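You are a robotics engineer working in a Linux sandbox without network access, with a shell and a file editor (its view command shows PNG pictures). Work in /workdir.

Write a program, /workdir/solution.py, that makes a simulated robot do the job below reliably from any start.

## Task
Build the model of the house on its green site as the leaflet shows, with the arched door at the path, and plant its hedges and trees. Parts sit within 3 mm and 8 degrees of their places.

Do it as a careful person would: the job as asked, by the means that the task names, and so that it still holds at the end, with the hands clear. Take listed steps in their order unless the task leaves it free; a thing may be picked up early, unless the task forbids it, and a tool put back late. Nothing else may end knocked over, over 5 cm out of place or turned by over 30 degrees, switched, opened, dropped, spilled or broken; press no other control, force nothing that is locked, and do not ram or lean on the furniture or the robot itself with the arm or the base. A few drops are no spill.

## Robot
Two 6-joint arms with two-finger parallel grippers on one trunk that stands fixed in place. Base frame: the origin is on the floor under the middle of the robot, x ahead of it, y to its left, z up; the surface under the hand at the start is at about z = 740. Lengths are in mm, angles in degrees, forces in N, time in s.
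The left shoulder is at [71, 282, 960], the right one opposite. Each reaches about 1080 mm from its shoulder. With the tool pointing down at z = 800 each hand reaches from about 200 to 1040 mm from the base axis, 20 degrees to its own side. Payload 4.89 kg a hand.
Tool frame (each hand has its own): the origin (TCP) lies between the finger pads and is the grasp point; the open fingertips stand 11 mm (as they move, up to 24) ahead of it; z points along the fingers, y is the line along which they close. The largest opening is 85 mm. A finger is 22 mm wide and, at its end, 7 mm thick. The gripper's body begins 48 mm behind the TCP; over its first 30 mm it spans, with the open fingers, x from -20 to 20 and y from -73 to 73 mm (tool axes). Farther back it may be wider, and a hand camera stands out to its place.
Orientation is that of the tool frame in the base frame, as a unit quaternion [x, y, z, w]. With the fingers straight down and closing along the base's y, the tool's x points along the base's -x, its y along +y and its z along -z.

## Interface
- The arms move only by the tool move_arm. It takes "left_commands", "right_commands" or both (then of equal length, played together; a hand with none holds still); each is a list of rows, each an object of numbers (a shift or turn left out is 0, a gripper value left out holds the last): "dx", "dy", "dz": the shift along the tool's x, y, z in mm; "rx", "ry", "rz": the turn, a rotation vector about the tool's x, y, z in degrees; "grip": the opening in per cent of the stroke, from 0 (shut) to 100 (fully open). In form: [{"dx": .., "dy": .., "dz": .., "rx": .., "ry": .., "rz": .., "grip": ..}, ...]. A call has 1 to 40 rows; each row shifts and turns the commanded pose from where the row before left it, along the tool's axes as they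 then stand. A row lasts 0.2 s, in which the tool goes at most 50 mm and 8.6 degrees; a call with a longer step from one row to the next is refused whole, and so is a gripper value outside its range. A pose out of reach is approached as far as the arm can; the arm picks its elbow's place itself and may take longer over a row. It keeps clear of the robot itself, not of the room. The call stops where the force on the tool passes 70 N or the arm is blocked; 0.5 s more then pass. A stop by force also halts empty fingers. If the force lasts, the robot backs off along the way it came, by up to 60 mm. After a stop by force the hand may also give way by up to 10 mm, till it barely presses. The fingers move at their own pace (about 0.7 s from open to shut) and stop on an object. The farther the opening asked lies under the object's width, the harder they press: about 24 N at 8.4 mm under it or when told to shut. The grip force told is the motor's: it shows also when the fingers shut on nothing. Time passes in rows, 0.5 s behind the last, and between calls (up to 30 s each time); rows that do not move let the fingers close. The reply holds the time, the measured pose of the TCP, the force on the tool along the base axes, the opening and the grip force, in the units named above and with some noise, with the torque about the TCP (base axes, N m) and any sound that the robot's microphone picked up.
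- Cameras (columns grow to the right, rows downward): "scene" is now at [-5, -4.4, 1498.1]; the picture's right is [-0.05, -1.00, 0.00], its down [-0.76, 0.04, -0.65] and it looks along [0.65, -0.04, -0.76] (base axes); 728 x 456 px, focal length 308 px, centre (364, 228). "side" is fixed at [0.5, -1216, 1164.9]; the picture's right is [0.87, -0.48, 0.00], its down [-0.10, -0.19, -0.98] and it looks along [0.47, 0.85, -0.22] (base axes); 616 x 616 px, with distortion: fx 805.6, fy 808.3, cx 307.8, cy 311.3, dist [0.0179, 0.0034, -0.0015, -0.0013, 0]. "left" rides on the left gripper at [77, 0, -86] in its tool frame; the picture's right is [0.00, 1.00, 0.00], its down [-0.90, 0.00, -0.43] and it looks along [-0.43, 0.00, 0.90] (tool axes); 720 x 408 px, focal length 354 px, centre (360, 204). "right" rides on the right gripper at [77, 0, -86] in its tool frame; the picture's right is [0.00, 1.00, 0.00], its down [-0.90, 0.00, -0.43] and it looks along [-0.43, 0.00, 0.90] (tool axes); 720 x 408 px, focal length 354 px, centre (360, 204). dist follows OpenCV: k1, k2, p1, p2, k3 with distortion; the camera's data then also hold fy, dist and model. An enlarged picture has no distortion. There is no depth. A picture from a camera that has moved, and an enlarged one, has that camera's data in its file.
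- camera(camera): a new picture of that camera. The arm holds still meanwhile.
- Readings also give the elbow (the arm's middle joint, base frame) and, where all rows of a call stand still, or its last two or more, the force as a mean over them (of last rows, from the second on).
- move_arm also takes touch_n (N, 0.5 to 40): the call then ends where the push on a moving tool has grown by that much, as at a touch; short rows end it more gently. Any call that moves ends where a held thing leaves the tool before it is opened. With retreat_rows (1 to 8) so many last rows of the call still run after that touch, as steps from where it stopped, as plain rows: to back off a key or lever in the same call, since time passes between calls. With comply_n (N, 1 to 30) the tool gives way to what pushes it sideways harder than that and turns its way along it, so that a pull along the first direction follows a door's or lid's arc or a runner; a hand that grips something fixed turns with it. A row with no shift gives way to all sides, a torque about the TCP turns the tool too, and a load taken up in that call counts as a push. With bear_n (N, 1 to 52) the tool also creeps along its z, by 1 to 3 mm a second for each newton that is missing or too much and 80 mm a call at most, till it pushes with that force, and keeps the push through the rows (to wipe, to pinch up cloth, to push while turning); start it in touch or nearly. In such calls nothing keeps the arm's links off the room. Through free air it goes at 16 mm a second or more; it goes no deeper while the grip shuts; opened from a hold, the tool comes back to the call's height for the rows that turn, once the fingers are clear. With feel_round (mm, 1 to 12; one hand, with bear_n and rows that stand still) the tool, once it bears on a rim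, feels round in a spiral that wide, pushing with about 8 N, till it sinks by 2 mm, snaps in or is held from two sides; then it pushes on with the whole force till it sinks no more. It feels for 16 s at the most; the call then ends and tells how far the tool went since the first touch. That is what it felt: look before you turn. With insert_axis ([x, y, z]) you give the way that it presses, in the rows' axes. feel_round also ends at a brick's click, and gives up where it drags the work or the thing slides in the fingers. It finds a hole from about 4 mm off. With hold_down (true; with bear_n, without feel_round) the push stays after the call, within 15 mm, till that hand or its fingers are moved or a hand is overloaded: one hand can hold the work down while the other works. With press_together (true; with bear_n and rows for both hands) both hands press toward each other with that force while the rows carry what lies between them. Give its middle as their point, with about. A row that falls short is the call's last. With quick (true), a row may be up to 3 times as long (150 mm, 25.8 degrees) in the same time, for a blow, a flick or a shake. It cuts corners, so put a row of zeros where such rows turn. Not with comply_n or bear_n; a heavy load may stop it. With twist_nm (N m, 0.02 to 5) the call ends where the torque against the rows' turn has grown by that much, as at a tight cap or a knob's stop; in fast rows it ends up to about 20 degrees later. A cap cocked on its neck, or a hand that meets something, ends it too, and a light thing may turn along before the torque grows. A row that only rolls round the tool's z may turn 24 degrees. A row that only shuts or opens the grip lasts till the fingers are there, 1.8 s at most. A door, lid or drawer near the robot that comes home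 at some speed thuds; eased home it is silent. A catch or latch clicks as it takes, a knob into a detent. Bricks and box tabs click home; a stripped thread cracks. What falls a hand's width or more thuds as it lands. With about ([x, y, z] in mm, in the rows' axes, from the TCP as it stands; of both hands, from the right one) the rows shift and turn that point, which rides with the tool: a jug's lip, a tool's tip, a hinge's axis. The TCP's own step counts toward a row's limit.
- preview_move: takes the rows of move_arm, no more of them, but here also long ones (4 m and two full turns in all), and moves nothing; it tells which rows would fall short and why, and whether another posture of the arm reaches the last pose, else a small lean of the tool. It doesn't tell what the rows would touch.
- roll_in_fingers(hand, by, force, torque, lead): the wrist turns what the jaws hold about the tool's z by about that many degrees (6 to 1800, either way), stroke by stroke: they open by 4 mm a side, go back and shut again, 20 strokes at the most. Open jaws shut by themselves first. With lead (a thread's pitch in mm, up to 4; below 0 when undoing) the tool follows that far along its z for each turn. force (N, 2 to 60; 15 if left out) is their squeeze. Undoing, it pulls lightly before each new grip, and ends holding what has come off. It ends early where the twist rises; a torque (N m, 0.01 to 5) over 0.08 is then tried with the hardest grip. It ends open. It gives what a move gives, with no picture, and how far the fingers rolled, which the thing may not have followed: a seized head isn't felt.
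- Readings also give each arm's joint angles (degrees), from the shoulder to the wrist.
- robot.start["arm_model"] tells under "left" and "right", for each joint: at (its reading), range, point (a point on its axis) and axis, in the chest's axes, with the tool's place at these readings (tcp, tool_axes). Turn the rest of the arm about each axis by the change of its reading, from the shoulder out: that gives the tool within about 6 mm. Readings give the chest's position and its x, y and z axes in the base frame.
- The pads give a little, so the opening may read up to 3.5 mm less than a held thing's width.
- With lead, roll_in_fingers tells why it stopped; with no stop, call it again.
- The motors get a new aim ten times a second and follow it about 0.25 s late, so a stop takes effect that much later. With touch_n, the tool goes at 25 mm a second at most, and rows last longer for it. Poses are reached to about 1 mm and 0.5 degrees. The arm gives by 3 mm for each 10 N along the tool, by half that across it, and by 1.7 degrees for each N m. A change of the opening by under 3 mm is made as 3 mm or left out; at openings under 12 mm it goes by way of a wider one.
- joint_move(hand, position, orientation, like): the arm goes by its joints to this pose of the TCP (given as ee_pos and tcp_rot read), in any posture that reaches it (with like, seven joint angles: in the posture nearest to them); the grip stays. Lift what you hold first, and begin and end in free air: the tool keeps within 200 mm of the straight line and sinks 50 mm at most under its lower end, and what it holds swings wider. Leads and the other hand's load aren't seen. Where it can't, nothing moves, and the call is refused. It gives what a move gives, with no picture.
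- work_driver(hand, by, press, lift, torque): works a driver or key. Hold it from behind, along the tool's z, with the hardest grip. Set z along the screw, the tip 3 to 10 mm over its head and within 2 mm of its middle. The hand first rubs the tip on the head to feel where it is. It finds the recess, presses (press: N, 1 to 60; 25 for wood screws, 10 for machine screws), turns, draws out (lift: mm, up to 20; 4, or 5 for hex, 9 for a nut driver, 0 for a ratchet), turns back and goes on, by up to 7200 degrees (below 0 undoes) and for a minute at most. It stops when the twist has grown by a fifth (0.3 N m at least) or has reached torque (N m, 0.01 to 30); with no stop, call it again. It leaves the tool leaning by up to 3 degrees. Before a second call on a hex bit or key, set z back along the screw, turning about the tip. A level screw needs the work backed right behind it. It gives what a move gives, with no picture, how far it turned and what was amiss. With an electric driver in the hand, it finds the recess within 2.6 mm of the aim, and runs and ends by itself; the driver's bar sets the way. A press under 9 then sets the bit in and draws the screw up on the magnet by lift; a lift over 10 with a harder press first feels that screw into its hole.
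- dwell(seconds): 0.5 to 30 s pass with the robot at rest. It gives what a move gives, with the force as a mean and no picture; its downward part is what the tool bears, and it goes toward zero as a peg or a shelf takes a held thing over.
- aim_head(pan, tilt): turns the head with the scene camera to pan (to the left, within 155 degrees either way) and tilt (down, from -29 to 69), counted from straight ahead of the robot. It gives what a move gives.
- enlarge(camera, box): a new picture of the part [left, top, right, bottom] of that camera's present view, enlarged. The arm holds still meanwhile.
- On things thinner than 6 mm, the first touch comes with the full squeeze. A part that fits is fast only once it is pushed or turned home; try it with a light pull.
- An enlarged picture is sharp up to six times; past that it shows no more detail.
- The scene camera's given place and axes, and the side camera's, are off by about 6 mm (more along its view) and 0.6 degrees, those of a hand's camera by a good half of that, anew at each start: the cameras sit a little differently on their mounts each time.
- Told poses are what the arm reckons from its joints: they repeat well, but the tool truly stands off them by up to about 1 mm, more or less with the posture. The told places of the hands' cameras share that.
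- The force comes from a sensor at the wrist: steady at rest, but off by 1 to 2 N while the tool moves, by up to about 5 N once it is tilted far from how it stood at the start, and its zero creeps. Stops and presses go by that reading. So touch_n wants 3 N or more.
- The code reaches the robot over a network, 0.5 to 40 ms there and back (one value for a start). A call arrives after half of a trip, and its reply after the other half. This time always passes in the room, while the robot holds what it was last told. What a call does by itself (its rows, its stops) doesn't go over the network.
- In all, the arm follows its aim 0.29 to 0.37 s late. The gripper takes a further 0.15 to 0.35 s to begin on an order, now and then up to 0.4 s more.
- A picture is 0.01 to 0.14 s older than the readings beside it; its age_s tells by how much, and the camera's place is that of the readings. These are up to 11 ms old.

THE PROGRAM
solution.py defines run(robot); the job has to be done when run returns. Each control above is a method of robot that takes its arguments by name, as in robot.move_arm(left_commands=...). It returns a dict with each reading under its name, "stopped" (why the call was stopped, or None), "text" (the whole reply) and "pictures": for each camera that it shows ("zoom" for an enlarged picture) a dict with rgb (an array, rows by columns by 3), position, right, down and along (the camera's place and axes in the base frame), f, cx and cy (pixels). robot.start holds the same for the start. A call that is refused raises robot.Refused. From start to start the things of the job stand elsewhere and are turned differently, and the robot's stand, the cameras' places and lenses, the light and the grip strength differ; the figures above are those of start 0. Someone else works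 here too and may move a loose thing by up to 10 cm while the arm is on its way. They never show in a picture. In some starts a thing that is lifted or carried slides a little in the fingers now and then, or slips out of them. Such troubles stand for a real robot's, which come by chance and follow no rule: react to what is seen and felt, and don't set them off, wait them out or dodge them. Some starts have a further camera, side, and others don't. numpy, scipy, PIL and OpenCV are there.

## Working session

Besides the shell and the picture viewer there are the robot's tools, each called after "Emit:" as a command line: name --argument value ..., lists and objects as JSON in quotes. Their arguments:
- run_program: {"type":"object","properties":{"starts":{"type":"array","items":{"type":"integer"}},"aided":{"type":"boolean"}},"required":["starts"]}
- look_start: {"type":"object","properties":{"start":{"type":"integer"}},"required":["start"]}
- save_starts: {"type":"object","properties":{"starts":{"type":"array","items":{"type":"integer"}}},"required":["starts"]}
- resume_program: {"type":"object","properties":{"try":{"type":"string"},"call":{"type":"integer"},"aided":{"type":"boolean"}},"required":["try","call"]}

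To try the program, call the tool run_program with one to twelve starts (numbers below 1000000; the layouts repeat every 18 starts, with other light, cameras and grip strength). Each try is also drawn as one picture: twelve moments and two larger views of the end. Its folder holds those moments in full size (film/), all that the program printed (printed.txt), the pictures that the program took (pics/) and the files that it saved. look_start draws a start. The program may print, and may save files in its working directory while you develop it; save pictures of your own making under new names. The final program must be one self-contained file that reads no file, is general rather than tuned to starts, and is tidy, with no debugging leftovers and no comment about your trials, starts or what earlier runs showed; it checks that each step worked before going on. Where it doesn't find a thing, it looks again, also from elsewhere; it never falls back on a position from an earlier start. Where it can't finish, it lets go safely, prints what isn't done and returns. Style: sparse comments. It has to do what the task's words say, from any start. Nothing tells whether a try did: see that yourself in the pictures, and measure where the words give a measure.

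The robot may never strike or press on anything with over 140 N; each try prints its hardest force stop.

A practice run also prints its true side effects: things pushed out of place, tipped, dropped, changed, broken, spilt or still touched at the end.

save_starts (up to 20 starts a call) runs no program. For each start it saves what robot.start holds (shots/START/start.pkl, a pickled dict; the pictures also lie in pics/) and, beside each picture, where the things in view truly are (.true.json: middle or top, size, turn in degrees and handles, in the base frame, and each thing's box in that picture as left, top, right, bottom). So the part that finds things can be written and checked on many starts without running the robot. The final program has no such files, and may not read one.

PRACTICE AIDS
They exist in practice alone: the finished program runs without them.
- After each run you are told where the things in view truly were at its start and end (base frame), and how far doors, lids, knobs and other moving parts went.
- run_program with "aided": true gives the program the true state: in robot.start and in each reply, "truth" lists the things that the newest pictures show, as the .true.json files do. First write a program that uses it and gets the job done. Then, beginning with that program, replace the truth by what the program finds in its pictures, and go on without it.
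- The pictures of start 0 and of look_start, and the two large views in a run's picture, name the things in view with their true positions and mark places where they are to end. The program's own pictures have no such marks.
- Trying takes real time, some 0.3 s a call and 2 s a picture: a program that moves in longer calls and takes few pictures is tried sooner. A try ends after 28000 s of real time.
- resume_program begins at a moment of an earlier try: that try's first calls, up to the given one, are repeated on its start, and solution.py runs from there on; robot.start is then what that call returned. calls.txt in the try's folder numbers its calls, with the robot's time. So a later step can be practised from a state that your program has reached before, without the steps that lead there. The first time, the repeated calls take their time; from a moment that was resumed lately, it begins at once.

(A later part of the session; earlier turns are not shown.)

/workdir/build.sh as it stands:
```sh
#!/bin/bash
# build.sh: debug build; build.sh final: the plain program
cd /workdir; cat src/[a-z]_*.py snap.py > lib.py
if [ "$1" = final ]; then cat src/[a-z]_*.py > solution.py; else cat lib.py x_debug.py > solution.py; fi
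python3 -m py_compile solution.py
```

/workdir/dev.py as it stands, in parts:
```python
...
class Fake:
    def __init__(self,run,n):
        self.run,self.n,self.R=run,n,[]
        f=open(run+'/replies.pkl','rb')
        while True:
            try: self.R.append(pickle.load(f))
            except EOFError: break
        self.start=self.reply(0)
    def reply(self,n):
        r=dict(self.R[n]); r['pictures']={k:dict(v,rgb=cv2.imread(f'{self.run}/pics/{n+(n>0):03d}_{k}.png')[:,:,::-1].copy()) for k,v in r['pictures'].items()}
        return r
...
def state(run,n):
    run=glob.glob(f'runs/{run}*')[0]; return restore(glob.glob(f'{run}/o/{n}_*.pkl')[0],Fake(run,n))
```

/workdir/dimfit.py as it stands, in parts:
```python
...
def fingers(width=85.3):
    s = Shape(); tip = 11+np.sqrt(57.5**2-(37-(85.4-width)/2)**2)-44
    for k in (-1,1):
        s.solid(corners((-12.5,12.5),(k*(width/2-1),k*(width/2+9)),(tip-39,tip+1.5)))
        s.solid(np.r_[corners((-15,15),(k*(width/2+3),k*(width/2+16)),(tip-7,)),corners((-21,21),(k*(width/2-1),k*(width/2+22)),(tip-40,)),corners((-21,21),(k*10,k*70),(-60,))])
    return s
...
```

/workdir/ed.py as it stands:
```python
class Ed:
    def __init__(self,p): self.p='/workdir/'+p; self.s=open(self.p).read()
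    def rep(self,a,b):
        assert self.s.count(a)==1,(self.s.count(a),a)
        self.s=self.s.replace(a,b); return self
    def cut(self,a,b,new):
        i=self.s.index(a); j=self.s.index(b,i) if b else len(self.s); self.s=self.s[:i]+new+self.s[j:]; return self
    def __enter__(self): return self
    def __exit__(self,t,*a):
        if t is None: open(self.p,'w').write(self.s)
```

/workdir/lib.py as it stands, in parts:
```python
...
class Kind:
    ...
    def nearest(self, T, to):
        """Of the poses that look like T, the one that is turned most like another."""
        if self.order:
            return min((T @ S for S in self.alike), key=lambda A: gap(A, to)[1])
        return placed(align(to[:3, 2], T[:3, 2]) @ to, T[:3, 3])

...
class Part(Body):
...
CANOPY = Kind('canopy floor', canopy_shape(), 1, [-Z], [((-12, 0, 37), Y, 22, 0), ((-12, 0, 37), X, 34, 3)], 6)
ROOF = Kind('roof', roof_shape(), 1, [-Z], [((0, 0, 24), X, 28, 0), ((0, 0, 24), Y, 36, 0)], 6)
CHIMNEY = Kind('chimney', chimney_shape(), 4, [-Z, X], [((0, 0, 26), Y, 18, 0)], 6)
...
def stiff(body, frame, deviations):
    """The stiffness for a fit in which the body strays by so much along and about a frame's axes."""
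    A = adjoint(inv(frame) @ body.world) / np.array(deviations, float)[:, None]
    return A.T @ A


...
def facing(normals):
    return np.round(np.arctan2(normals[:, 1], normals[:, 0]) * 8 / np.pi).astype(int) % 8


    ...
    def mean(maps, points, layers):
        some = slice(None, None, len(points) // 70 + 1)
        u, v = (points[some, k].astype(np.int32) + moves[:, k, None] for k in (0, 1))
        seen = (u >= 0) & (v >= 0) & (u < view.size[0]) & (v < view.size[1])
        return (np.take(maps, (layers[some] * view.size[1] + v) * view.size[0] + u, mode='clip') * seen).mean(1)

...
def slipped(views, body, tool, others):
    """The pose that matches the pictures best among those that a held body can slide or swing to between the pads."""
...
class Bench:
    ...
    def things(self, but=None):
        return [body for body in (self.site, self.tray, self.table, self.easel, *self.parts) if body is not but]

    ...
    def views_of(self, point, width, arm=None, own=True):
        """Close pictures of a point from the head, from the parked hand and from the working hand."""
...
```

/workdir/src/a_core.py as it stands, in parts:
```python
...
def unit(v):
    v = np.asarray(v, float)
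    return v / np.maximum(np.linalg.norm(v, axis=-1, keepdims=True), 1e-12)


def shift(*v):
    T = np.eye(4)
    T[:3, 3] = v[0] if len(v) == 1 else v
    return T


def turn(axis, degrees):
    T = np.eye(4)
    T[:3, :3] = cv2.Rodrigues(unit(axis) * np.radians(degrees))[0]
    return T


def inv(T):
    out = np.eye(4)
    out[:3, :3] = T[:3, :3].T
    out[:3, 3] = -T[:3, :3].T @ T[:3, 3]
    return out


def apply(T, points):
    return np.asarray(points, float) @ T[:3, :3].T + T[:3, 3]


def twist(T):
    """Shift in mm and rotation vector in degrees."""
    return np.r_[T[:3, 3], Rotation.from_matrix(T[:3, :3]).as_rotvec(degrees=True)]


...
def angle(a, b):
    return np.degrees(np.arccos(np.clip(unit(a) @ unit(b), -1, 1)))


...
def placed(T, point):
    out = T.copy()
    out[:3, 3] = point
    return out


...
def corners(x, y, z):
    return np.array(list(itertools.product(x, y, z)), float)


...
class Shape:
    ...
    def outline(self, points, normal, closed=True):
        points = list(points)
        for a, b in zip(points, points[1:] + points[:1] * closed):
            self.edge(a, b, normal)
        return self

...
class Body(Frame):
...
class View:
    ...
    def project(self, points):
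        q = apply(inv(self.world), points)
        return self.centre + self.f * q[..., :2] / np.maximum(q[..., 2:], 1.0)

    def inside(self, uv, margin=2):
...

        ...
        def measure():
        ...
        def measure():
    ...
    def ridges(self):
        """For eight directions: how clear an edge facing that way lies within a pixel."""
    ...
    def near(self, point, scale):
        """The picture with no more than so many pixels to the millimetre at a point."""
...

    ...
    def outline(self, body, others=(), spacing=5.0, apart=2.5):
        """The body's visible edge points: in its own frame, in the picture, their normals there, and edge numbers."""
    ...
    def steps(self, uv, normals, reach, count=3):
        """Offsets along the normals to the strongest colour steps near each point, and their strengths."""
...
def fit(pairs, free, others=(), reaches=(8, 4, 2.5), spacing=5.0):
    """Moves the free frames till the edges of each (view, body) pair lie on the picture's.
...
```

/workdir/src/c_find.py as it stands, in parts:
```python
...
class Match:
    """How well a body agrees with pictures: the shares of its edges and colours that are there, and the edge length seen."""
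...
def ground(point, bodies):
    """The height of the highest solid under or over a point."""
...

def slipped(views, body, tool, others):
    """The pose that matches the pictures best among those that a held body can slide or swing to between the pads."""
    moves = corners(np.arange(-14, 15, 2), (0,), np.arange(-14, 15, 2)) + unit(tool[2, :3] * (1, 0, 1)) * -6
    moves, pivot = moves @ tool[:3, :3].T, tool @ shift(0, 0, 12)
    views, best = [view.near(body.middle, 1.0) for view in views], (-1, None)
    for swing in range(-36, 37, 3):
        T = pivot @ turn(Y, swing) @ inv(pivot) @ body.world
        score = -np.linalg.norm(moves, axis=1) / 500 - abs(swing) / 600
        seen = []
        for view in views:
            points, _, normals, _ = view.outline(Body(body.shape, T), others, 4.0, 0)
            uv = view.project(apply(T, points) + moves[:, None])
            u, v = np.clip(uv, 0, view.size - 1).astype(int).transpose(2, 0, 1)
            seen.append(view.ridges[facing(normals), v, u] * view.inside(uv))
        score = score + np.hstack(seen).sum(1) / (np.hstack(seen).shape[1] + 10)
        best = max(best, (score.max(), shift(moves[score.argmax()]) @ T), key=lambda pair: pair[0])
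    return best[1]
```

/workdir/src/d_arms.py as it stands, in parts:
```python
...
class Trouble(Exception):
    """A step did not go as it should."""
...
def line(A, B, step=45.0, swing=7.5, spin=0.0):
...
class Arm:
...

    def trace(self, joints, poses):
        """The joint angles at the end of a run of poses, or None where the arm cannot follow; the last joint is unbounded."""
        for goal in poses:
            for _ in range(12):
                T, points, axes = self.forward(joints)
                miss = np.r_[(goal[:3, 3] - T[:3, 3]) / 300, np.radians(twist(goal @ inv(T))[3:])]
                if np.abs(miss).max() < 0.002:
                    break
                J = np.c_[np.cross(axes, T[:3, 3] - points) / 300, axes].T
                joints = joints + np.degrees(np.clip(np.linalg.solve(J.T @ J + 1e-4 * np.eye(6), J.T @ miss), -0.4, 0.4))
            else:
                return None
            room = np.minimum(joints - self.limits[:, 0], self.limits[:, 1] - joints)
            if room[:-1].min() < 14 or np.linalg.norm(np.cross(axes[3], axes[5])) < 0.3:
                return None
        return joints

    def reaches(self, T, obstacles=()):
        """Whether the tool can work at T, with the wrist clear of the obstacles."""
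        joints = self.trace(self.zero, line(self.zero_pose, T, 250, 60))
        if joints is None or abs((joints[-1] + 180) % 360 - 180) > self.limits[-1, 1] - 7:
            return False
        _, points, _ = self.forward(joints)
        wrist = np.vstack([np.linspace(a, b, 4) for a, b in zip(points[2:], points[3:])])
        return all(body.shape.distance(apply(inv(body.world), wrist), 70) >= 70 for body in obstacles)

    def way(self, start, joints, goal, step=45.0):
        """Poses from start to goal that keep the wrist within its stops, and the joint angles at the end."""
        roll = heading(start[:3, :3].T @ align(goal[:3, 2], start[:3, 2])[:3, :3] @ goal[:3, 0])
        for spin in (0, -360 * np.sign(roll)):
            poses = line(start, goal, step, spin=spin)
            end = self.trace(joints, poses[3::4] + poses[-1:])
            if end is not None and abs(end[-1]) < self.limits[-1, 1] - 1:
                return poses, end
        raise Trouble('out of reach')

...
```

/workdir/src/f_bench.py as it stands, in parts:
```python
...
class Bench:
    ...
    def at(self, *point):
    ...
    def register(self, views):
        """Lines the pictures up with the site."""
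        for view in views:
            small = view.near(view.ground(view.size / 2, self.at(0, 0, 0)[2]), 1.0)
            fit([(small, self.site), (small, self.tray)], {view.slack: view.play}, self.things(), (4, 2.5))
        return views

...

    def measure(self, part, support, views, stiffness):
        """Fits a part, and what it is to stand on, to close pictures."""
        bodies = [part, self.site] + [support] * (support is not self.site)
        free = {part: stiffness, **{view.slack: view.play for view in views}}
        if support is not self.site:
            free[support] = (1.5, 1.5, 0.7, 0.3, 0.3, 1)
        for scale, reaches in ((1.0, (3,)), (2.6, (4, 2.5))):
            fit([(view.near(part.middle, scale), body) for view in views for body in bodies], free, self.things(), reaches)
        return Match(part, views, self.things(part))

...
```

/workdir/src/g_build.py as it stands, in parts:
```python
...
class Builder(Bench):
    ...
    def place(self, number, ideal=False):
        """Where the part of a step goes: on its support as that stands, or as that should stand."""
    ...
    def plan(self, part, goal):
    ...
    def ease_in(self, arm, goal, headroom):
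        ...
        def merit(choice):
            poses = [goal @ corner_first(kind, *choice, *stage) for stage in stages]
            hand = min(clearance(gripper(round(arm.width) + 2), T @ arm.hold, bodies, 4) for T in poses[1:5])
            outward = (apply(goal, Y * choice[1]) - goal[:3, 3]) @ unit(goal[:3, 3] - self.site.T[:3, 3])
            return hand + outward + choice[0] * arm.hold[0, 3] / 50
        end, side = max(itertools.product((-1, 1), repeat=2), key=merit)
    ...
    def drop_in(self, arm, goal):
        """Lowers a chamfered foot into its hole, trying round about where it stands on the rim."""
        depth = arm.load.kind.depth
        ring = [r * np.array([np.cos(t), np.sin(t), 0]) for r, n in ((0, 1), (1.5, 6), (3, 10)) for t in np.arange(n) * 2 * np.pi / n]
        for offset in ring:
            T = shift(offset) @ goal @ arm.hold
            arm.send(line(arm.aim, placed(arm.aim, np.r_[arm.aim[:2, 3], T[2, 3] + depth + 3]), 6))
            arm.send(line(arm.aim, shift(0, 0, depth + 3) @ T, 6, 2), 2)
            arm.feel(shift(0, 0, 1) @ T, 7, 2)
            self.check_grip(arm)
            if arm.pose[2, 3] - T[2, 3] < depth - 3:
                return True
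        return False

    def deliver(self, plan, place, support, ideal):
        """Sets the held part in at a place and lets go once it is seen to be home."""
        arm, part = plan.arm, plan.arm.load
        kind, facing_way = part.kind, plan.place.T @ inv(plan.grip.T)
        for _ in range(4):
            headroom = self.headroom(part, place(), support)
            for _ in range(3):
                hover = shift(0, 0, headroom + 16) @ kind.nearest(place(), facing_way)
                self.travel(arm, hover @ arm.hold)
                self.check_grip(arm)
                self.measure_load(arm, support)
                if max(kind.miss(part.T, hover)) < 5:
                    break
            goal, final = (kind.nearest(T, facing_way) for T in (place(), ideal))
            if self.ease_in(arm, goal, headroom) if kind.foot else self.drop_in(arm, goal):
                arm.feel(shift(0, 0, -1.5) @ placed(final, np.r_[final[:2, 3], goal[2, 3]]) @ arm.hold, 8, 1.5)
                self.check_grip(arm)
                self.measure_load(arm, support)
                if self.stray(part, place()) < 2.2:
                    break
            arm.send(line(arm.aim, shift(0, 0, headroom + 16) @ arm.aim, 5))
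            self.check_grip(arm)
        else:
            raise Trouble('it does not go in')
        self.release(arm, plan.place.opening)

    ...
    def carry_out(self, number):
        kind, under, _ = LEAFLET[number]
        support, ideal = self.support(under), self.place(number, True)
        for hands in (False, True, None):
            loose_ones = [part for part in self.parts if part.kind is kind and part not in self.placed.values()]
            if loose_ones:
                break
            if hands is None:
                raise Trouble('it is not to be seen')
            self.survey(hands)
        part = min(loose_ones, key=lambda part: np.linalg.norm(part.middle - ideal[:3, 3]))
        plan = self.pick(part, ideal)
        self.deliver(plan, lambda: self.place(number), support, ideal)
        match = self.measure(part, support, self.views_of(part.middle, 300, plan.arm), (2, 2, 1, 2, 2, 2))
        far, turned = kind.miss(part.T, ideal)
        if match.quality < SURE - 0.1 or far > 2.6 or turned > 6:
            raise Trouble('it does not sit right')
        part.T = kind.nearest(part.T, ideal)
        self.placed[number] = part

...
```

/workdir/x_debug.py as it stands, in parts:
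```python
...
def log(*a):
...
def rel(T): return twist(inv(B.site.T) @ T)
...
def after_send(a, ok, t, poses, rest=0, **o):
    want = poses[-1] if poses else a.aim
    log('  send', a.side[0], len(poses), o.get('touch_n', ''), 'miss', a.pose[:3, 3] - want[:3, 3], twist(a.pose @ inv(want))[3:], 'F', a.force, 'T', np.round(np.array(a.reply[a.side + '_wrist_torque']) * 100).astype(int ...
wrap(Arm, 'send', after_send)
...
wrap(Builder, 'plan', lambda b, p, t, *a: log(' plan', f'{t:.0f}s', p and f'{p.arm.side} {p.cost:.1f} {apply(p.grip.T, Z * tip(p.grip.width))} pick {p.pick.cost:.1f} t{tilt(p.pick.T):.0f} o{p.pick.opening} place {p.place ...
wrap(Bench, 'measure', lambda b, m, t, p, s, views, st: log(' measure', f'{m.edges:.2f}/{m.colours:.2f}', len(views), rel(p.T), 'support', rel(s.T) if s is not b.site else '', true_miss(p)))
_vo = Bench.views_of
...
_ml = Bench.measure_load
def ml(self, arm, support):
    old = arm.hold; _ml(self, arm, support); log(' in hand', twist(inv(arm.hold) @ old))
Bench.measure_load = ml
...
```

```bash
cd /workdir; cat > lg.sh <<'E'
#!/bin/bash
# lg.sh run from to
awk -v a=${2:-0} -v b=${3:-99999} '{n=substr($1,2)+0; if ($1 !~ /^\[[0-9]+\]$/) n=p; p=n; if (n>=a && n<=b) print}' runs/$1*/log.txt | sed 's/  */ /g; s/\[ /[/g; s/ \]/]/g' | cut -c1-${W:-150}
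E
chmod +x lg.sh; ./lg.sh 015_start1 | grep -E "CAL|DONE|TROUBLE|in hand"; ./lg.sh 015_start1 285 | grep -v "send . [0-9]* miss" | head -60;  ./lg.sh 015_start4 95
```

```text
[26] CAL 7s [699.36, -50.22, 773.31, -0.01, 0.0, 0.08] easel [129.8 60.6 -21.3 -0.8 0. 0.3] [-3.3 3.7 0.8 -0.5 0.2 -0.1] [0.4 -4.2 5.5 -0.6 0. -0.2] [
[52] in hand [0.4 0. 7.4 -0.1 -0.3 -0.3]
[56] in hand [0.1 0. 0. -0. -0. -0.2]
[66] in hand [-0.2 0.4 -3.1 0.4 0.3 -0.2]
[71] in hand [0. -0. 3.2 -0.5 -0.2 0.1]
[81] in hand [0.2 0.1 0. 0.1 0.1 0.]
[86] DONE 0 [0.3 0.3]
[100] in hand [1. -0.1 -1.2 -0.2 -1.4 0.1]
[107] in hand [-0.1 0.2 -0. 0. 0. -0.]
[112] DONE 1 [0.2 0.9]
[126] in hand [-0.5 -0.6 -0.2 -0.4 -0.2 -0.1]
[136] in hand [-0. -0. 0.2 0. -0.1 -0.]
[141] DONE 2 [0.5 0.5]
[155] in hand [0.7 -0.6 -0.3 -0.4 0.1 -0.1]
[165] in hand [0.2 0.1 0.4 0.2 0.1 -0.]
[170] DONE 3 [0.5 0.2]
[184] in hand [0.5 0.2 -0.7 0. 0.2 0.1]
[198] in hand [0.7 -0.2 0.3 -1.1 -0.5 -0.1]
[203] DONE 4 [0.9 1.6]
[217] in hand [0.7 0.1 -1.1 -0.2 -0.1 -0.3]
[231] in hand [-0. 0.1 0.2 0.8 0.2 0.1]
[236] DONE 5 [0.8 0.6]
[250] in hand [-0.1 0.1 0.1 -0.3 0.2 0.]
[257] in hand [-2.8 -0.3 -0. -0.1 3.4 -0.]
[262] DONE 6 [0.4 0.1]
[276] in hand [-3.2 -0. 4.1 -0.1 4. -0.]
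[283] in hand [1.1 0.2 -1.8 -0. 4.6 -0.]
[288] TROUBLE it does not sit right
[306] in hand [1.2 -0.3 -1.9 -0.2 -0.8 0.]
[362] in hand [-0.7 0.6 0.5 -1.9 8.1 -0.1]
[366] in hand [-3.6 -0.4 0.8 -0.5 4. -0.1]
[373] in hand [-6.9 -0.3 8.3 -0.1 3.1 -0.1]
[378] in hand [11.2 0.6 -8. 0.3 -6.2 0.2]
[382] in hand [-1.6 -0.1 0.3 0. 1.6 -0.1]
[389] TROUBLE the part in the hand is not made out
[288] measure 0.76/0.70 3 [-90.7 59.7 -11.1 -0.3 5.7 0.1] support [-4. -0.5 -0.4 0.]
[288] TROUBLE it does not sit right
[290] grip 85 84.8 [-1.2 -0.6 0.1] 
[293] SURVEY 2s missing []
[293] column [-90.7 59.7 -11.1] tilt 6 [-4. -0.5 -0.4 0.]
[293] canopy floor [20.9 -272.2 -22.4] tilt 0 [-0.3 -0.4 -0.5 0.]
[293] roof [-169.9 -272.1 -22.] tilt 0 [-0.2 -0.5 -0.1 0.]
[293] hedge [-218.9 20. -21.] tilt 1 [-0.5 -0.4 0. 0.]
[293] hedge [-196.4 -106.2 -21.1] tilt 1 [21.9 -126.5 -0. 0.]
[293] round tree [57.9 -425.5 -17.5] tilt 75 
[293] chimney [-134. 285.6 -21.7] tilt 2 [-0.7 -0.1 -0.5 0.]
[293] STEP 7 column
[293] plan 1s left 7.8 [0. 0. 46.] pick 0.5 t6 o24 place 0.2 t0
[297] inspect 4s [-90.3 60. -10.9 0.2 5.4 0.1] [-3.8 -0.4 -0.3 0.]
[297] plan 1s left 7.5 [0. 0. 46.] pick 0.2 t5 o24 place 0.2 t0
[298] grip 24 24.0 [-0.1 0.3 0.3] 
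[300] send l 16 6 miss [-0.3 0.2 -0.3] [0.3 0.3 0.1] F [-0.1 0.1 0.2] T [-2 -3 4] w 24.0 
[301] grip 0 13.2 [3.3 -0.4 0.2] 
[306] measure 0.67/0.48 3 [-83.6 60. 17.7 0.2 -1. -0.3] support [-1. -2.5 0.5 3.]
[306] in hand [1.2 -0.3 -1.9 -0.2 -0.8 0.]
[309] send l 7 7 miss [0.6 -0.7 10.7] [0.4 -0.1 0.3] F [-0.1 0.1 1.2] T [-3 -14 2] w 13.2 STOP stopped in row 5 (left hand): the force on the tool cha
[312] send l 7 7 miss [-0.1 0.7 10.8] [-0.1 -0. -0.3] F [-0.1 -0.2 1.] T [0 -12 2] w 13.2 STOP stopped in row 5 (left hand): the force on the tool cha
[315] send l 7 7 miss [0.1 -0.6 10.9] [-0.1 -0. 0.3] F [-0.5 -0.3 0.9] T [3 -11 2] w 13.2 STOP stopped in row 5 (left hand): the force on the tool cha
[318] send l 7 7 miss [-0.1 0.8 11.2] [-0.1 -0. 0.3] F [0.1 -0.1 0.5] T [1 -10 2] w 13.2 STOP stopped in row 5 (left hand): the force on the tool chan
[321] send l 7 7 miss [-0.3 -1.1 11.1] [0.4 -0.1 -0.3] F [0. 0.9 1.3] T [-9 -8 3] w 13.2 STOP stopped in row 5 (left hand): the force on the tool chan
[324] send l 7 7 miss [0.6 0.2 10.7] [-0.1 -0. -0.3] F [0.6 0.4 0.9] T [-9 -2 2] w 13.2 STOP stopped in row 5 (left hand): the force on the tool chang
[327] send l 7 7 miss [-0.5 0.3 10.7] [-0.1 0.3 0.1] F [0.5 0.3 1.4] T [-7 -7 2] w 13.2 STOP stopped in row 5 (left hand): the force on the tool chang
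[330] send l 7 7 miss [0.4 -0.3 10.5] [-0.1 -0.2 0.1] F [-0.1 0. 0.4] T [-3 -14 2] w 13.2 STOP stopped in row 5 (left hand): the force on the tool cha
[333] send l 7 7 miss [-0. 0. 10.6] [0.1 0.1 0.1] F [0.2 -0.1 1.3] T [0 -11 2] w 13.2 STOP stopped in row 5 (left hand): the force on the tool changed
[336] send l 7 7 miss [-0.7 0.1 10.7] [0.1 0.1 0.1] F [-0.3 -0.2 1.2] T [3 -16 1] w 13.2 STOP stopped in row 5 (left hand): the force on the tool chan
[339] send l 7 7 miss [0.7 0.2 10.4] [-0.2 0.1 -0.3] F [0.2 0.3 1.1] T [-6 -12 1] w 13.2 STOP stopped in row 5 (left hand): the force on the tool chan
[342] send l 7 7 miss [-0.1 -0.5 10.4] [-0.2 0.1 -0.3] F [0.6 -0.1 1.4] T [-1 -1 3] w 13.2 STOP stopped in row 5 (left hand): the force on the tool ch
[345] send l 7 7 miss [-0.3 0.7 10.4] [0.4 -0.5 0.3] F [0.4 0. 0.7] T [0 -7 2] w 13.2 STOP stopped in row 5 (left hand): the force on the tool changed
[348] send l 7 7 miss [-0.1 -0.4 10.2] [-0.2 0.1 0.3] F [0. 0.2 2.] T [2 -12 3] w 13.2 STOP stopped in row 5 (left hand): the force on the tool change
[351] send l 7 7 miss [0.1 0.3 10.2] [0.1 0.1 -0.2] F [0.1 -0.2 1.4] T [2 -10 2] w 13.2 STOP stopped in row 5 (left hand): the force on the tool chang
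[354] send l 7 7 miss [-0.2 0.2 10.1] [0.1 0.1 -0.2] F [0.1 0.2 1.6] T [2 -8 3] w 13.2 STOP stopped in row 5 (left hand): the force on the tool change
[357] send l 7 7 miss [0.6 -0.3 9.9] [0.1 -0.3 0.4] F [0.6 0.3 0.8] T [-5 -6 2] w 13.2 STOP stopped in row 5 (left hand): the force on the tool change
[362] measure 0.83/0.58 3 [-93.7 62.8 16.6 1.6 8.4 -0.4] support [-0.4 -0.5 0. 9.]
[362] in hand [-0.7 0.6 0.5 -1.9 8.1 -0.1]
[366] measure 0.70/0.59 3 [-85.4 59.8 15.8 0.4 3.8 -0.4] support [0.1 0.3 -0.4 0.]
[366] in hand [-3.6 -0.4 0.8 -0.5 4. -0.1]
[369] send l 7 7 miss [0.1 0.1 -0.5] [-0.1 0.1 0.2] F [-0.6 0. 0.2] T [1 -9 3] w 13.2 
[370] send l 2 8 miss [0.1 0.1 1.5] [-0.1 0.1 0.2] F [-0.9 0.1 3.3] T [6 -4 3] w 13.2 
[373] measure 0.63/0.31 3 [-79.3 59.4 -17.9 -0. 3.1 0.] support [7.8 -0.9 -8.1 3.]
[373] in hand [-6.9 -0.3 8.3 -0.1 3.1 -0.1]
[378] measure 0.77/0.32 3 [-88.9 60.9 22.7 -0.3 -6. 0.4] support [-0.3 -0.3 -0.7 6.]
[378] in hand [11.2 0.6 -8. 0.3 -6.2 0.2]
[382] measure 0.72/0.61 3 [-84.2 59.9 15.8 0. 1.6 0.1] support [0. -0.5 -0.4 0.]
[382] in hand [-1.6 -0.1 0.3 0. 1.6 -0.1]
[385] send l 7 7 miss [-0.3 0.3 0.1] [-0.2 0.1 -0.3] F [-0.6 0.3 0.3] T [-3 -14 3] w 13.2 
[386] send l 2 8 miss [-0.4 0.1 1.5] [-0.2 0.1 -0.3] F [-0.7 0.1 2.8] T [-1 -17 3] w 13.2 
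[389] measure 0.53/0.32 3 [-74.7 58.1 -22.9 -0.3 6.3 -0.7] support [13.4 -2. -12.3 2.]
[389] TROUBLE the part in the hand is not made out
[96] inspect 4s [21.5 242. -19.2 0.9 -0.9 -89.9] [0.7 0.8 -0.2 0.]
[96] plan 0s left 8.2 [0. 0. 39.] pick -0.3 t1 o16 place 0.5 t0
[97] grip 16 15.6 [0. -0.8 0.2] 
[98] send l 3 miss [0.1 -0.1 0.2] [0.4 -0.1 0.2] F [-0.2 -0.5 0.1] T [8 -3 1] w 15.6 
[99] send l 16 6 miss [0.4 -0. -1.] [-0.1 -0. -0.3] F [-0.2 -0.2 0.8] T [4 -3 4] w 15.6 
[100] grip 0 6.0 [-3.8 0.2 1.1] 
[101] send l 6 miss [0.2 0.2 -1.] [-0.1 -0.2 -0.2] F [-0.4 -0.2 -0.7] T [2 -5 2] w 6.0 
[102] send l 17 miss [-0.8 -0.4 -0.2] [-0. -0.1 -0.1] F [0. -0.3 -0.3] T [5 0 3] w 6.0 
[105] measure 0.93/0.72 3 [50.7 -0.2 17. -0.5 -0.7 89.8] support [-0.1 0.6 -0. 0.]
[105] in hand [-0.1 0.4 -1.2 0.6 -0.1 0.1]
[106] send l 10 14 miss [-6.7 1.7 1.5] [-1.3 -4.1 -0.4] F [-0.3 -0.5 -0.2] T [4 -6 4] w 6.0 STOP None
[107] send l 5 miss [-2.5 1. -0.2] [-0.1 -0.4 -0.] F [-0.3 -0.2 -0.7] T [0 -5 3] w 6.0 
[107] TROUBLE out of reach
```

```bash
cd /workdir; python3 -c "
import cv2,numpy as np
cv2.imwrite('v/a.png',np.vstack([cv2.imread(f'runs/015_start1/o/{n}.jpg') for n in (66,250,276,288)]))"; ./lg.sh 015_start1 57 70
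```

```text
[57] send l 11 14 miss [-0.4 0.2 0.1] [0. -0. -0.] F [-0.4 0.4 -0.1] T [-7 -5 -1] w 5.9 
[58] send l 3 14 miss [0.7 0.1 0.5] [0. -0. -0.] F [-0.6 0. 1.2] T [-4 -8 0] w 5.9 
[59] send l 2 14 miss [0.3 0.9 -0.4] [0.2 -0. 0.2] F [0.2 2.6 -0.1] T [11 1 8] w 5.9 
[60] send l 10 14 miss [0. 0.6 0.3] [0.1 -0. -0.1] F [0. 0.8 -0.7] T [7 -4 4] w 5.9 
[61] send l 3 14 miss [-0.7 0.1 0.3] [0.1 0.2 -0.1] F [-2.6 1. 0.2] T [0 8 3] w 5.9 
[62] send l 7 14 miss [-0.1 0.4 0.4] [-0.2 0.1 -0.1] F [-2.9 1.3 0.9] T [0 13 5] w 5.9 
[63] send l 3 8 miss [0.5 0.1 1.5] [-0.2 -0. -0.1] F [-1.1 0.9 2.2] T [-5 -8 4] w 5.9 
[66] measure 0.92/0.69 3 [0.4 -18.1 -5. -0.6 0.3 0.1] support [-0.1 -0. 2.3 0.]
[66] in hand [-0.2 0.4 -3.1 0.4 0.3 -0.2]
[67] send l 5 miss [0.2 0.2 0.3] [-0.2 -0. -0.1] F [-0.8 0.2 -0.2] T [-3 -10 0] w 5.9 
[68] send l 3 miss [-0. 0.4 0.7] [-0.1 -0.3 0.1] F [-0.7 0.4 -0.2] T [-6 -10 0] w 5.9 
```

View /workdir/v/a.png

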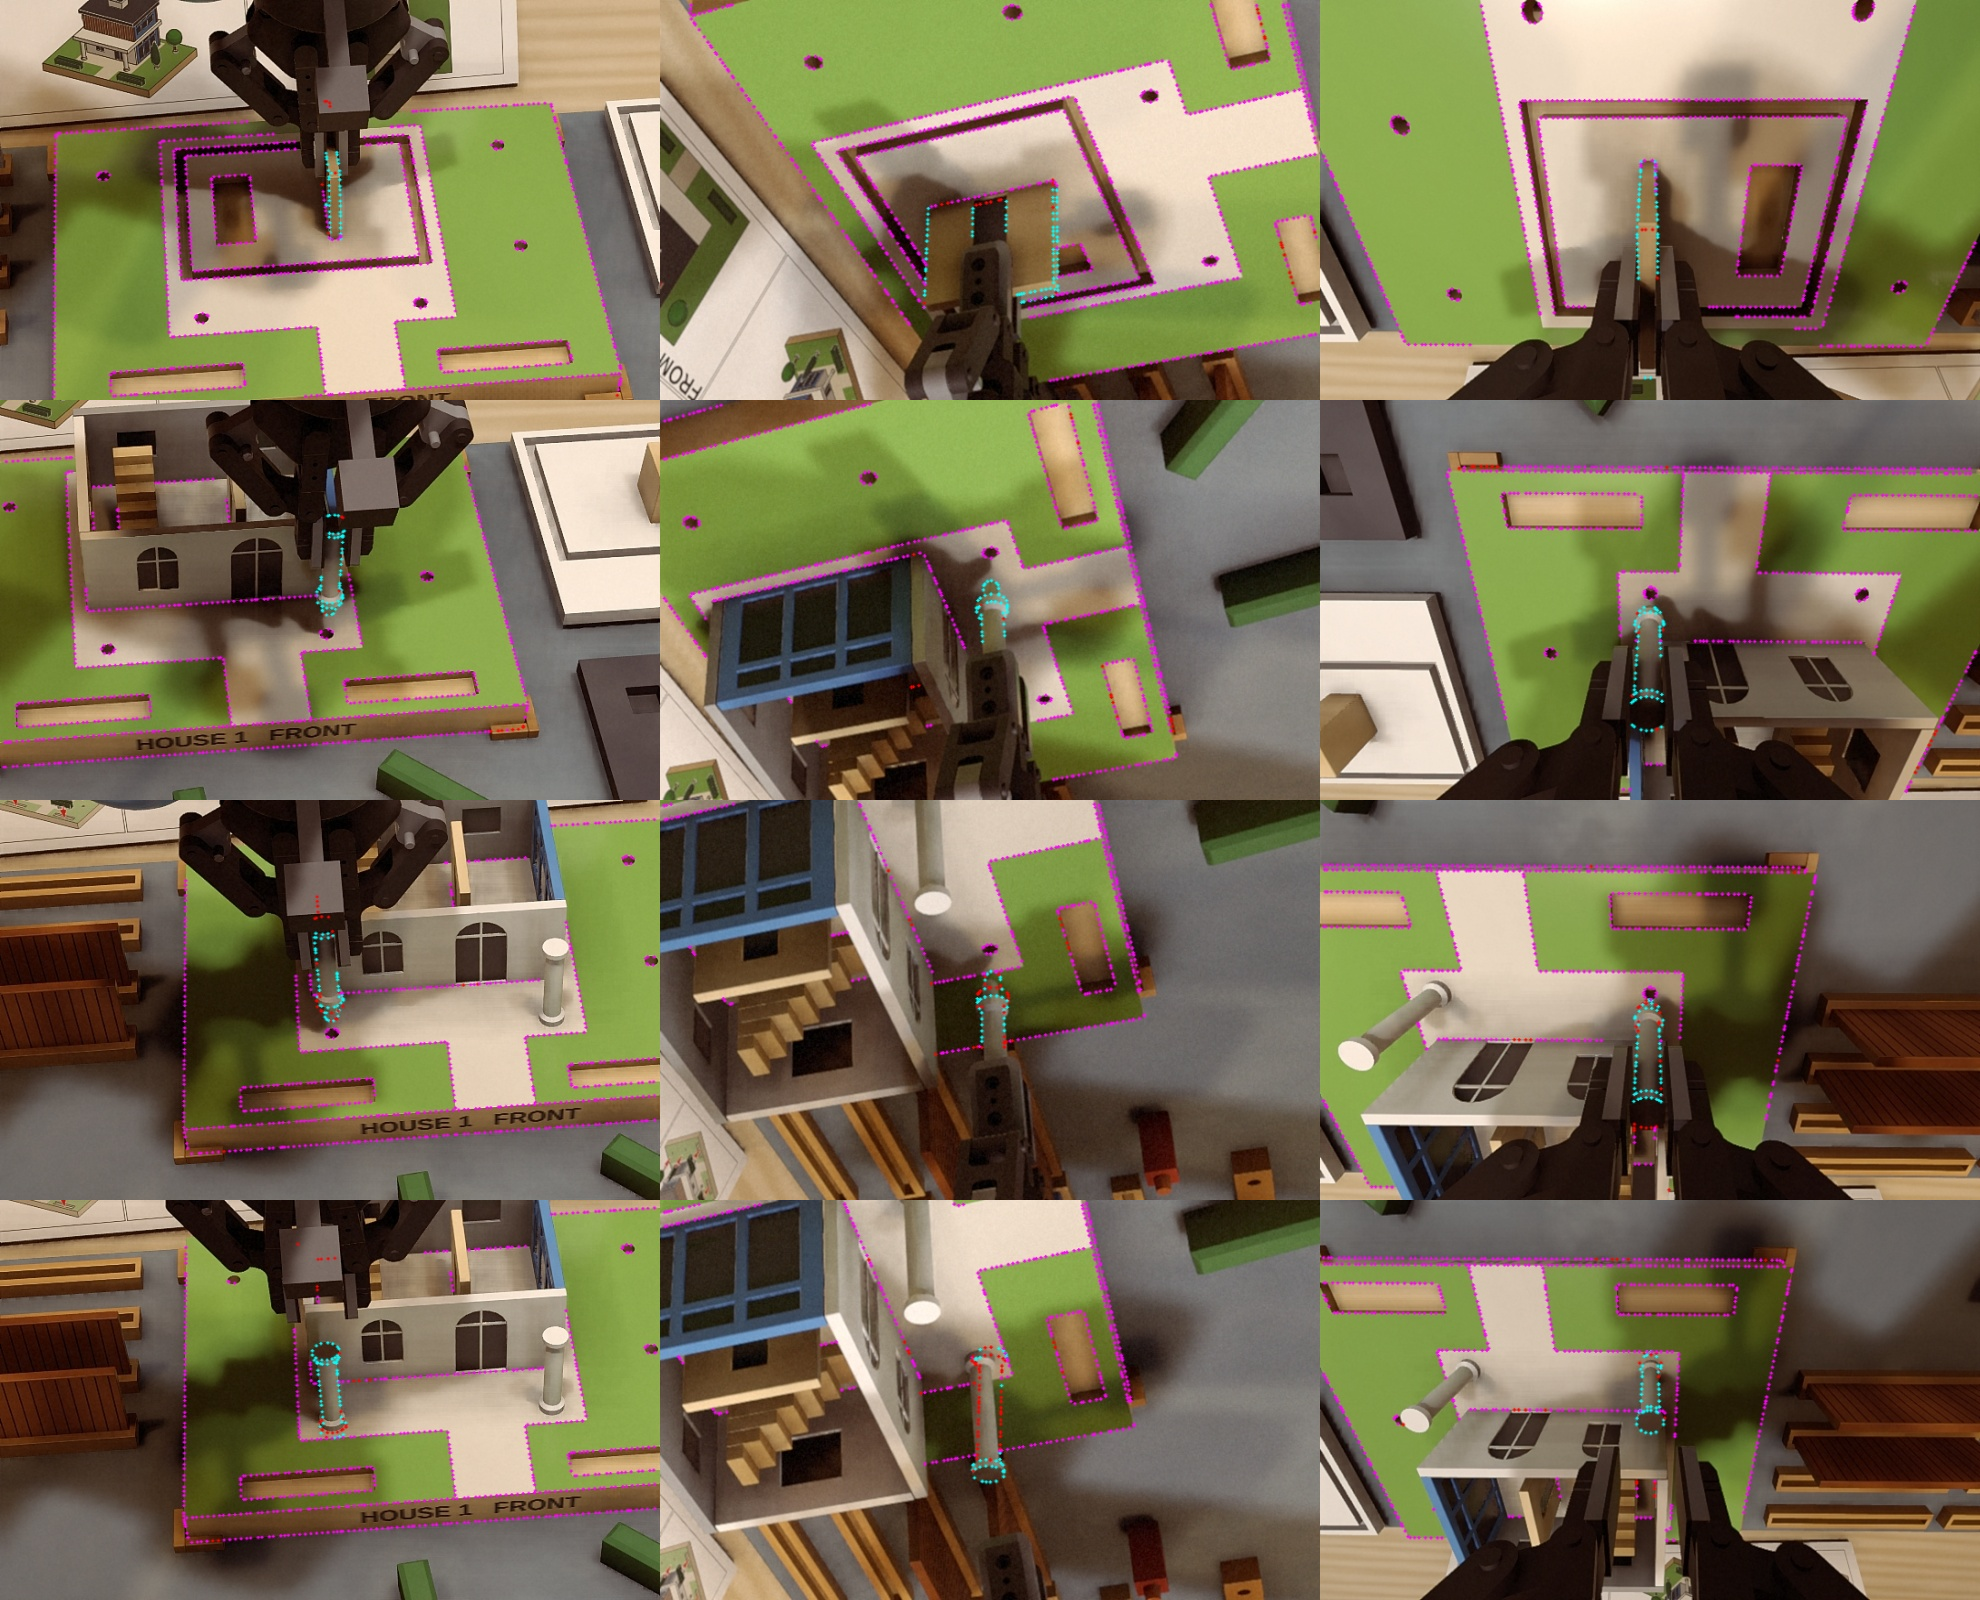

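```bash
cd /workdir; cat > t.py <<'E'
from dev import *
for n in (63,273,254,280,303):
    b=state('015_start1',n); arm=b.arms[0]; part=arm.load
    T0=arm.pose@inv(arm.hold); part.T=T0
    views=b.views_of(apply(part.T,Z*10),300,arm)
    tr=[t for t in b.robot.R[n+3]['truth'] if part.kind.name in t['name']]
    t=min(tr,key=lambda t:np.linalg.norm(part.middle-t['centre']))
    up=placed(part.kind.nearest(b.site.T,T0),T0[:3,3]); up=shift(t['centre']-apply(up,part.shape.middle))@up
    print(n,part.kind.name,'tilt',t['tilt'])
    for name,T in (('same',T0),('slip',slipped(views,part,arm.pose,b.things(part))),('true',up)):
        part.T=T; pre=part.middle-t['centre']
        b.measure(part,b.site,views,stiff(part,arm.pose,(3,.8,3,.5,3,.5)))
        row=[]
        for v in views:
            for sc in (1.6,3):
                w=v.near(part.middle,sc); _,uv,nn,_=w.outline(part,b.things(part),2.5,0)
                row.append(f'{w.ridges[facing(nn), uv[:, 1].astype(int), uv[:, 0].astype(int)].mean():.2f}')
            off,st=w.steps(uv,nn,2); row.append(f'{np.exp(-np.abs(off).min(1)**2/2).mean():.2f}({len(uv)})')
        print('  ',name,pre,part.middle-t['centre'],round(angle(part.T[:3,2],Z),1),*row)
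E
python3 t.py
```

```text
[ WARN:0@0.399] global loadsave.cpp:275 findDecoder imread_('runs/015_start1/pics/065_zoom.png'): can't open/read file: check file path/integrity
Traceback (most recent call last):
  File "/workdir/t.py", line 5, in <module>
    views=b.views_of(apply(part.T,Z*10),300,arm)
  File "/workdir/lib.py", line 1284, in views_of
    views.append(eye.closeup(point, width, covers))
                 ~~~~~~~~~~~^^^^^^^^^^^^^^^^^^^^^^
  File "/workdir/lib.py", line 1110, in closeup
    return View(self.robot.enlarge(camera=self.name, box=box)['pictures']['zoom'], self.mount, covers, self.play)
                ~~~~~~~~~~~~~~~~~~^^^^^^^^^^^^^^^^^^^^^^^^^^^
  File "/workdir/dev.py", line 43, in call
    self.n+=1; return self.reply(self.n)
                      ~~~~~~~~~~^^^^^^^^
  File "/workdir/dev.py", line 39, in reply
    r=dict(self.R[n]); r['pictures']={k:dict(v,rgb=cv2.imread(f'{self.run}/pics/{n+(n>0):03d}_{k}.png')[:,:,::-1].copy()) for k,v in r['pictures'].items()}
                                                   ~~~~~~~~~~~~~~~~~~~~~~~~~~~~~~~~~~~~~~~~~~~~~~~~~~~~^^^^^^^^^^
TypeError: 'NoneType' object is not subscriptable
```

```bash
cd /workdir; ls runs/015_start1/pics/*.png | wc -l; ls runs/015_start1/pics/*.png | xargs -n1 basename | tr '\n' ' ' | cut -c1-900; echo; sed -n '62,66p' runs/015_start1/calls.txt
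```

```text
157
000_left.png 000_right.png 000_scene.png 000_side.png 004_scene.png 005_zoom.png 006_zoom.png 009_left.png 011_left.png 014_left.png 016_left.png 020_right.png 023_right.png 025_right.png 028_right.png 030_zoom.png 032_zoom.png 033_zoom.png 034_zoom.png 035_zoom.png 036_zoom.png 038_left.png 041_left.png 045_right.png 047_right.png 052_zoom.png 053_zoom.png 054_left.png 063_zoom.png 064_zoom.png 065_left.png 067_zoom.png 068_zoom.png 069_left.png 079_zoom.png 080_zoom.png 081_left.png 084_zoom.png 085_zoom.png 086_left.png 096_zoom.png 097_zoom.png 098_left.png 101_zoom.png 102_zoom.png 103_left.png 107_zoom.png 108_zoom.png 109_left.png 118_zoom.png 119_zoom.png 120_left.png 125_zoom.png 126_zoom.png 127_left.png 131_zoom.png 132_zoom.png 133_left.png 136_zoom.png 137_zoom.png 138_left.png 147_zoom.png 148_zoom.png 149_left.png 158_zoom.png 159_zoom.png 160_left.png 163_zoom.png 164_zoo

62 133.1 s move_arm
63 134.3 s move_arm
64 134.3 s enlarge
65 134.4 s enlarge
66 134.4 s camera
```

```bash
cd /workdir; python3 - <<'E'
from ed import Ed
with Ed('dev.py') as e:
    e.rep("        self.start=self.reply(0)\n","""        files=sorted((f for f in glob.glob(run+'/pics/*.png') if '/000_' not in f),key=lambda f:int(f.split('/')[-1].split('_')[0]))
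        calls=[i for i,r in enumerate(self.R) if i and r['pictures']]
        self.files=dict(zip(calls[::-1],files[::-1])); self.start=self.R[0]
""").rep("cv2.imread(f'{self.run}/pics/{n+(n>0):03d}_{k}.png')","cv2.imread(self.files[n])")
E
python3 t.py
```

```text
63 partition tilt 0
   same [-0.06 -0.19 -0.73] [-0.15 -0.12 -1.08] 0.3 0.93 0.95 0.86(107) 0.93 0.91 0.81(208) 0.99 0.99 0.85(89)
   slip [-0.03 -0.18  1.27] [-0.15 -0.13 -1.08] 0.4 0.92 0.95 0.86(107) 0.93 0.91 0.81(206) 0.99 0.99 0.86(89)
   true [0. 0. 0.] [-0.14 -0.08 -1.1 ] 0.3 0.91 0.94 0.85(108) 0.93 0.91 0.81(208) 0.99 0.99 0.85(90)
273 column tilt 0
   same [-0.56  0.26 -0.98] [-0.64  0.3  -1.  ] 0.2 0.81 0.84 0.79(125) 0.78 0.82 0.91(99) 0.83 0.84 0.81(154)
   slip [ 0.17  0.25 -2.95] [-0.63  0.3  -1.01] 0.2 0.81 0.84 0.79(125) 0.78 0.82 0.91(100) 0.83 0.84 0.81(154)
   true [0. 0. 0.] [-0.62  0.29 -1.  ] 0.2 0.81 0.84 0.79(127) 0.78 0.83 0.92(98) 0.83 0.83 0.81(154)
254 column tilt 0
   same [ 0.09  0.52 -0.2 ] [-0.14  0.4  -0.18] 0.2 0.79 0.82 0.85(104) 0.78 0.81 0.89(67) 0.87 0.88 0.83(147)
   slip [-1.24  0.53  1.83] [ 0.71  0.32 -0.11] 3.1 0.78 0.78 0.79(104) 0.84 0.82 0.85(76) 0.76 0.75 0.68(157)
   true [0. 0. 0.] [-0.13  0.36 -0.18] 0.2 0.79 0.83 0.86(107) 0.79 0.81 0.89(67) 0.85 0.88 0.81(150)
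280 column tilt 3
   same [ 0.79 -0.69 -4.82] [-1.03 -0.45 -0.77] 2.9 0.65 0.60 0.57(114) 0.71 0.68 0.75(76) 0.84 0.87 0.86(139)
   slip [-3.37 -0.67 -1.08] [-4.15 -0.5  -1.81] 3.3 0.52 0.49 0.42(115) 0.58 0.47 0.39(76) 0.70 0.71 0.60(141)
   true [0. 0. 0.] [-0.31 -0.46 -0.52] 0.1 0.64 0.61 0.59(113) 0.72 0.67 0.70(81) 0.71 0.74 0.75(143)
303 column tilt 3
   same [-0.26 -2.3  -1.39] [-0.8  -2.58 -0.1 ] 0.6 0.66 0.62 0.56(127) 0.75 0.68 0.47(93) 0.66 0.62 0.52(140)
   slip [-0.28 -2.3  -1.39] [-0.77 -2.57 -0.14] 0.6 0.65 0.62 0.56(128) 0.75 0.68 0.46(93) 0.66 0.62 0.52(140)
   true [0. 0. 0.] [-0.19  0.44 -0.51] 0.7 0.73 0.74 0.65(126) 0.75 0.77 0.81(96) 0.75 0.70 0.54(143)
```

```bash
cd /workdir; python3 - <<'E'
from ed import Ed
with Ed('src/c_find.py') as e:
    e.cut("def slipped(",None,'''def slipped(views, body, tool, rolls, others, most=5):
    """The poses that match the pictures best among those that a held body can slide or swing to between the pads."""
    moves = corners(np.arange(-14, 15, 2), (0,), np.arange(-14, 15, 2)) - 6 * unit(tool[2, :3] * (1, 0, 1))
    moves, pivot = moves @ tool[:3, :3].T, tool @ shift(0, 0, 10)
    views, found = [view.near(body.middle, 1.2) for view in views], []
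    for swing, roll in itertools.product(range(-36, 37, 3), rolls):
        T = pivot @ turn(Y, swing) @ turn(X, roll) @ inv(pivot) @ body.world
        seen = []
        for view in views:
            points, _, normals, _ = view.outline(Body(body.shape, T), others, 4.0, 0)
            uv = view.project(apply(T, points) + moves[:, None])
            u, v = np.clip(uv, 0, view.size - 1).astype(int).transpose(2, 0, 1)
            seen.append(view.ridges[facing(normals), v, u] * view.inside(uv))
        seen = np.hstack(seen)
        score = seen.sum(1) / (seen.shape[1] + 10) - np.linalg.norm(moves, axis=1) / 500 - np.hypot(swing, roll) / 600
        found += [(score[k], shift(moves[k]) @ T) for k in np.argsort(-score)[:8]]
    poses = []
    for _, T in sorted(found, key=lambda pair: -pair[0]):
        if len(poses) < most and all(apart(body.shape, T, other) > 4.5 for other in poses):
            poses.append(T)
    return poses


def apart(shape, A, B):
    return np.linalg.norm(apply(A, shape.hull) - apply(B, shape.hull), axis=1).max()


def sharpness(body, views, others):
    """The share of the body's edges that lie right on edges of the pictures."""
    hits = [np.zeros(4)]
    for view in views:
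        view = view.near(body.middle, 2.6)
        _, uv, normals, _ = view.outline(body, others, 2.5, 0)
        if len(uv):
            offsets, strength = view.steps(uv, normals, 2)
            clear = view.ridges[facing(normals), uv[:, 1].astype(int), uv[:, 0].astype(int)]
            hits.append((np.exp(-offsets ** 2 / 2).max(1) + clear) / 2)
    return np.concatenate(hits).mean()
''')
with Ed('src/f_bench.py') as e:
    e.cut("        for view in views:\n            small =","        return views","""        for view, (scale, reaches) in itertools.product(views, ((1.0, (4, 2.5)), (2.6, (2.5,)))):
            small = view.near(view.ground(view.size / 2, self.at(0, 0, 0)[2]), scale)
            fit([(small, self.site), (small, self.tray)], {view.slack: view.play}, self.things(), reaches)
""")
    e.cut("    def measure(self",None,'''    def measure(self, part, poses, frame, deviations, support, views):
        """Fits a part, and what it is to stand on, to close pictures; the first of the poses is the likeliest."""
        others, tried = self.things(part), []
        for T in poses:
            body = Body(part.shape, T)
            for scale, reaches in ((1.0, (3,)), (2.6, (4, 2.5))):
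                fit([(view.near(body.middle, scale), body) for view in views], {body: stiff(body, frame, deviations)}, others, reaches)
            tried.append((sharpness(body, views, others) - min(0.03, apart(part.shape, body.T, poses[0]) / 150), body.T))
        part.T = part.kind.nearest(max(tried, key=lambda pair: pair[0])[1], poses[0])
        free = {part: stiff(part, frame, deviations), **{view.slack: view.play for view in views}}
        if support is not self.site:
            free[support] = (1.5, 1.5, 0.7, 0.3, 0.3, 1)
        for reaches in ((4,), (2.5,)):
            pairs = [(view.near(part.middle, 2.6), body) for view in views for body in {part, self.site, support}]
            fit(pairs, free, self.things(), reaches)
        return Match(part, views, others)

    def measure_load(self, arm, support, hoped=()):
        """Finds out how the part sits in the fingers."""
        part = arm.load
        part.T = arm.pose @ inv(arm.hold)
        views = self.views_of(apply(part.T, Z * 15), 300, arm)
        rolls, deviations = ((0,), (3, 0.8, 3, 0.5, 3, 0.5)) if part.kind.order else ((-4, 0, 4), (3, 0.8, 3, 3, 3, 3))
        poses = [part.T, *hoped] + slipped(views, part, arm.pose, rolls, self.things(part))
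        if self.measure(part, poses, arm.pose, deviations, support, views).edges < 0.55:
            raise Trouble('the part in the hand is not made out')
        arm.hold = inv(part.T) @ arm.pose
''')
with Ed('src/d_arms.py') as e:
    e.rep("def trace(self, joints, poses):","def trace(self, joints, poses, margin):")
    e.rep("room[:-1].min() < 14 or","room[:-1].min() < margin or")
    e.rep("line(self.zero_pose, T, 250, 60))","line(self.zero_pose, T, 250, 60), 14)")
    e.rep("poses[3::4] + poses[-1:])","poses[3::4] + poses[-1:], 6)")
with Ed('src/g_build.py') as e:
    e.rep("            return hand + outward +","            return 10 * all(arm.reaches(T @ arm.hold) for T in poses) + hand + outward +")
    e.rep("((0, 1), (1.5, 6), (3, 10))","((0, 1), (1.7, 4))")
    e.rep("""                self.measure_load(arm, support)
                if self.stray""","""                self.measure_load(arm, support, [goal])
                if self.stray""")
    e.rep("match = self.measure(part, support, self.views_of(part.middle, 300, plan.arm), (2, 2, 1, 2, 2, 2))","""views, poses = self.views_of(part.middle, 300, plan.arm), [kind.nearest(self.place(number), part.T), part.T]
        match = self.measure(part, poses, part.T, (1.5, 1.5, 1, 2, 2, 2), support, views)""")
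with Ed('x_debug.py') as e:
    e.rep("lambda b, m, t, p, s, views, st:","lambda b, m, t, p, poses, fr, dv, s, views:").rep("f'{m.edges:.2f}/{m.colours:.2f}', len(views), rel(p.T), 'support', rel(s.T)","f'{m.edges:.2f}/{m.colours:.2f}', len(views), rel(p.T), rel(s.T)")
    e.rep("def ml(self, arm, support):","def ml(self, arm, *a):").rep("_ml(self, arm, support)","_ml(self, arm, *a)")
    e.rep("'' if ok else 'STOP ' + str(a.reply['stopped'])[:70])","'' if ok else 'STOP ' + str(a.reply['stopped']).split(':', 1)[-1][:60] + str(a.joints if not a.reply['stopped'] else ''))")
E
./build.sh; cat > ev.py <<'E'
from dev import *
for run in sys.argv[1:]:
  for f in sorted(glob.glob(f'runs/{run}*/o/*_measure_load.pkl'),key=lambda f:int(f.split('/')[-1].split('_')[0])):
    n=int(f.split('/')[-1].split('_')[0]); b=state(f.split('/')[1],n); arm=[a for a in b.arms if a.load][0]; part=arm.load; t0=time.time(); old=arm.hold
    sup=[p for p in b.placed.values() if p.kind in (CANOPY,ROOF)]; sup=b.site if not sup or part.kind.name in('hedge','cypress','round tree') else sup[-1] if part.kind is CHIMNEY else sup[0]
    try: b.measure_load(arm,sup)
    except Trouble as e: print(e)
    tr=[t for t in b.robot.R[b.robot.n].get('truth',[]) if part.kind.name.split()[-1] in t['name']]
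    if tr:
        t=min(tr,key=lambda t:np.linalg.norm(part.middle-t['centre'])); e=part.middle-t['centre']; dt=angle(part.T[:3,2],Z)-t['tilt']
        if np.abs(e).max()>1.3 or abs(dt)>1.5: print(run,n,part.kind.name,e,round(dt,1),twist(inv(arm.hold)@old),f'{time.time()-t0:.1f}s')
E
python3 ev.py 015_start1 015_start4; python3 -c "
from dev import *
f=Fake('runs/015_start4',0); print(f.R[106]['left_joint angles'],f.R[102]['left_joint angles'])"
```

```text
015_start1 370 column [ 0.91 -0.21 -0.98] -2.4 [ 0.06  0.05 -0.27 -0.08  0.52  0.08] 2.0s
015_start4 47 partition [-0.01  1.64 -0.71] -0.3 [-0.49  1.05 -0.33 -0.31  0.31 -0.49] 1.6s
[15.9, 79.6, 0.0, 1.1, 71.9, 89.4, 105.9] [16.2, 61.7, 0.0, 38.0, 100.0, 90.0, 106.1]
```

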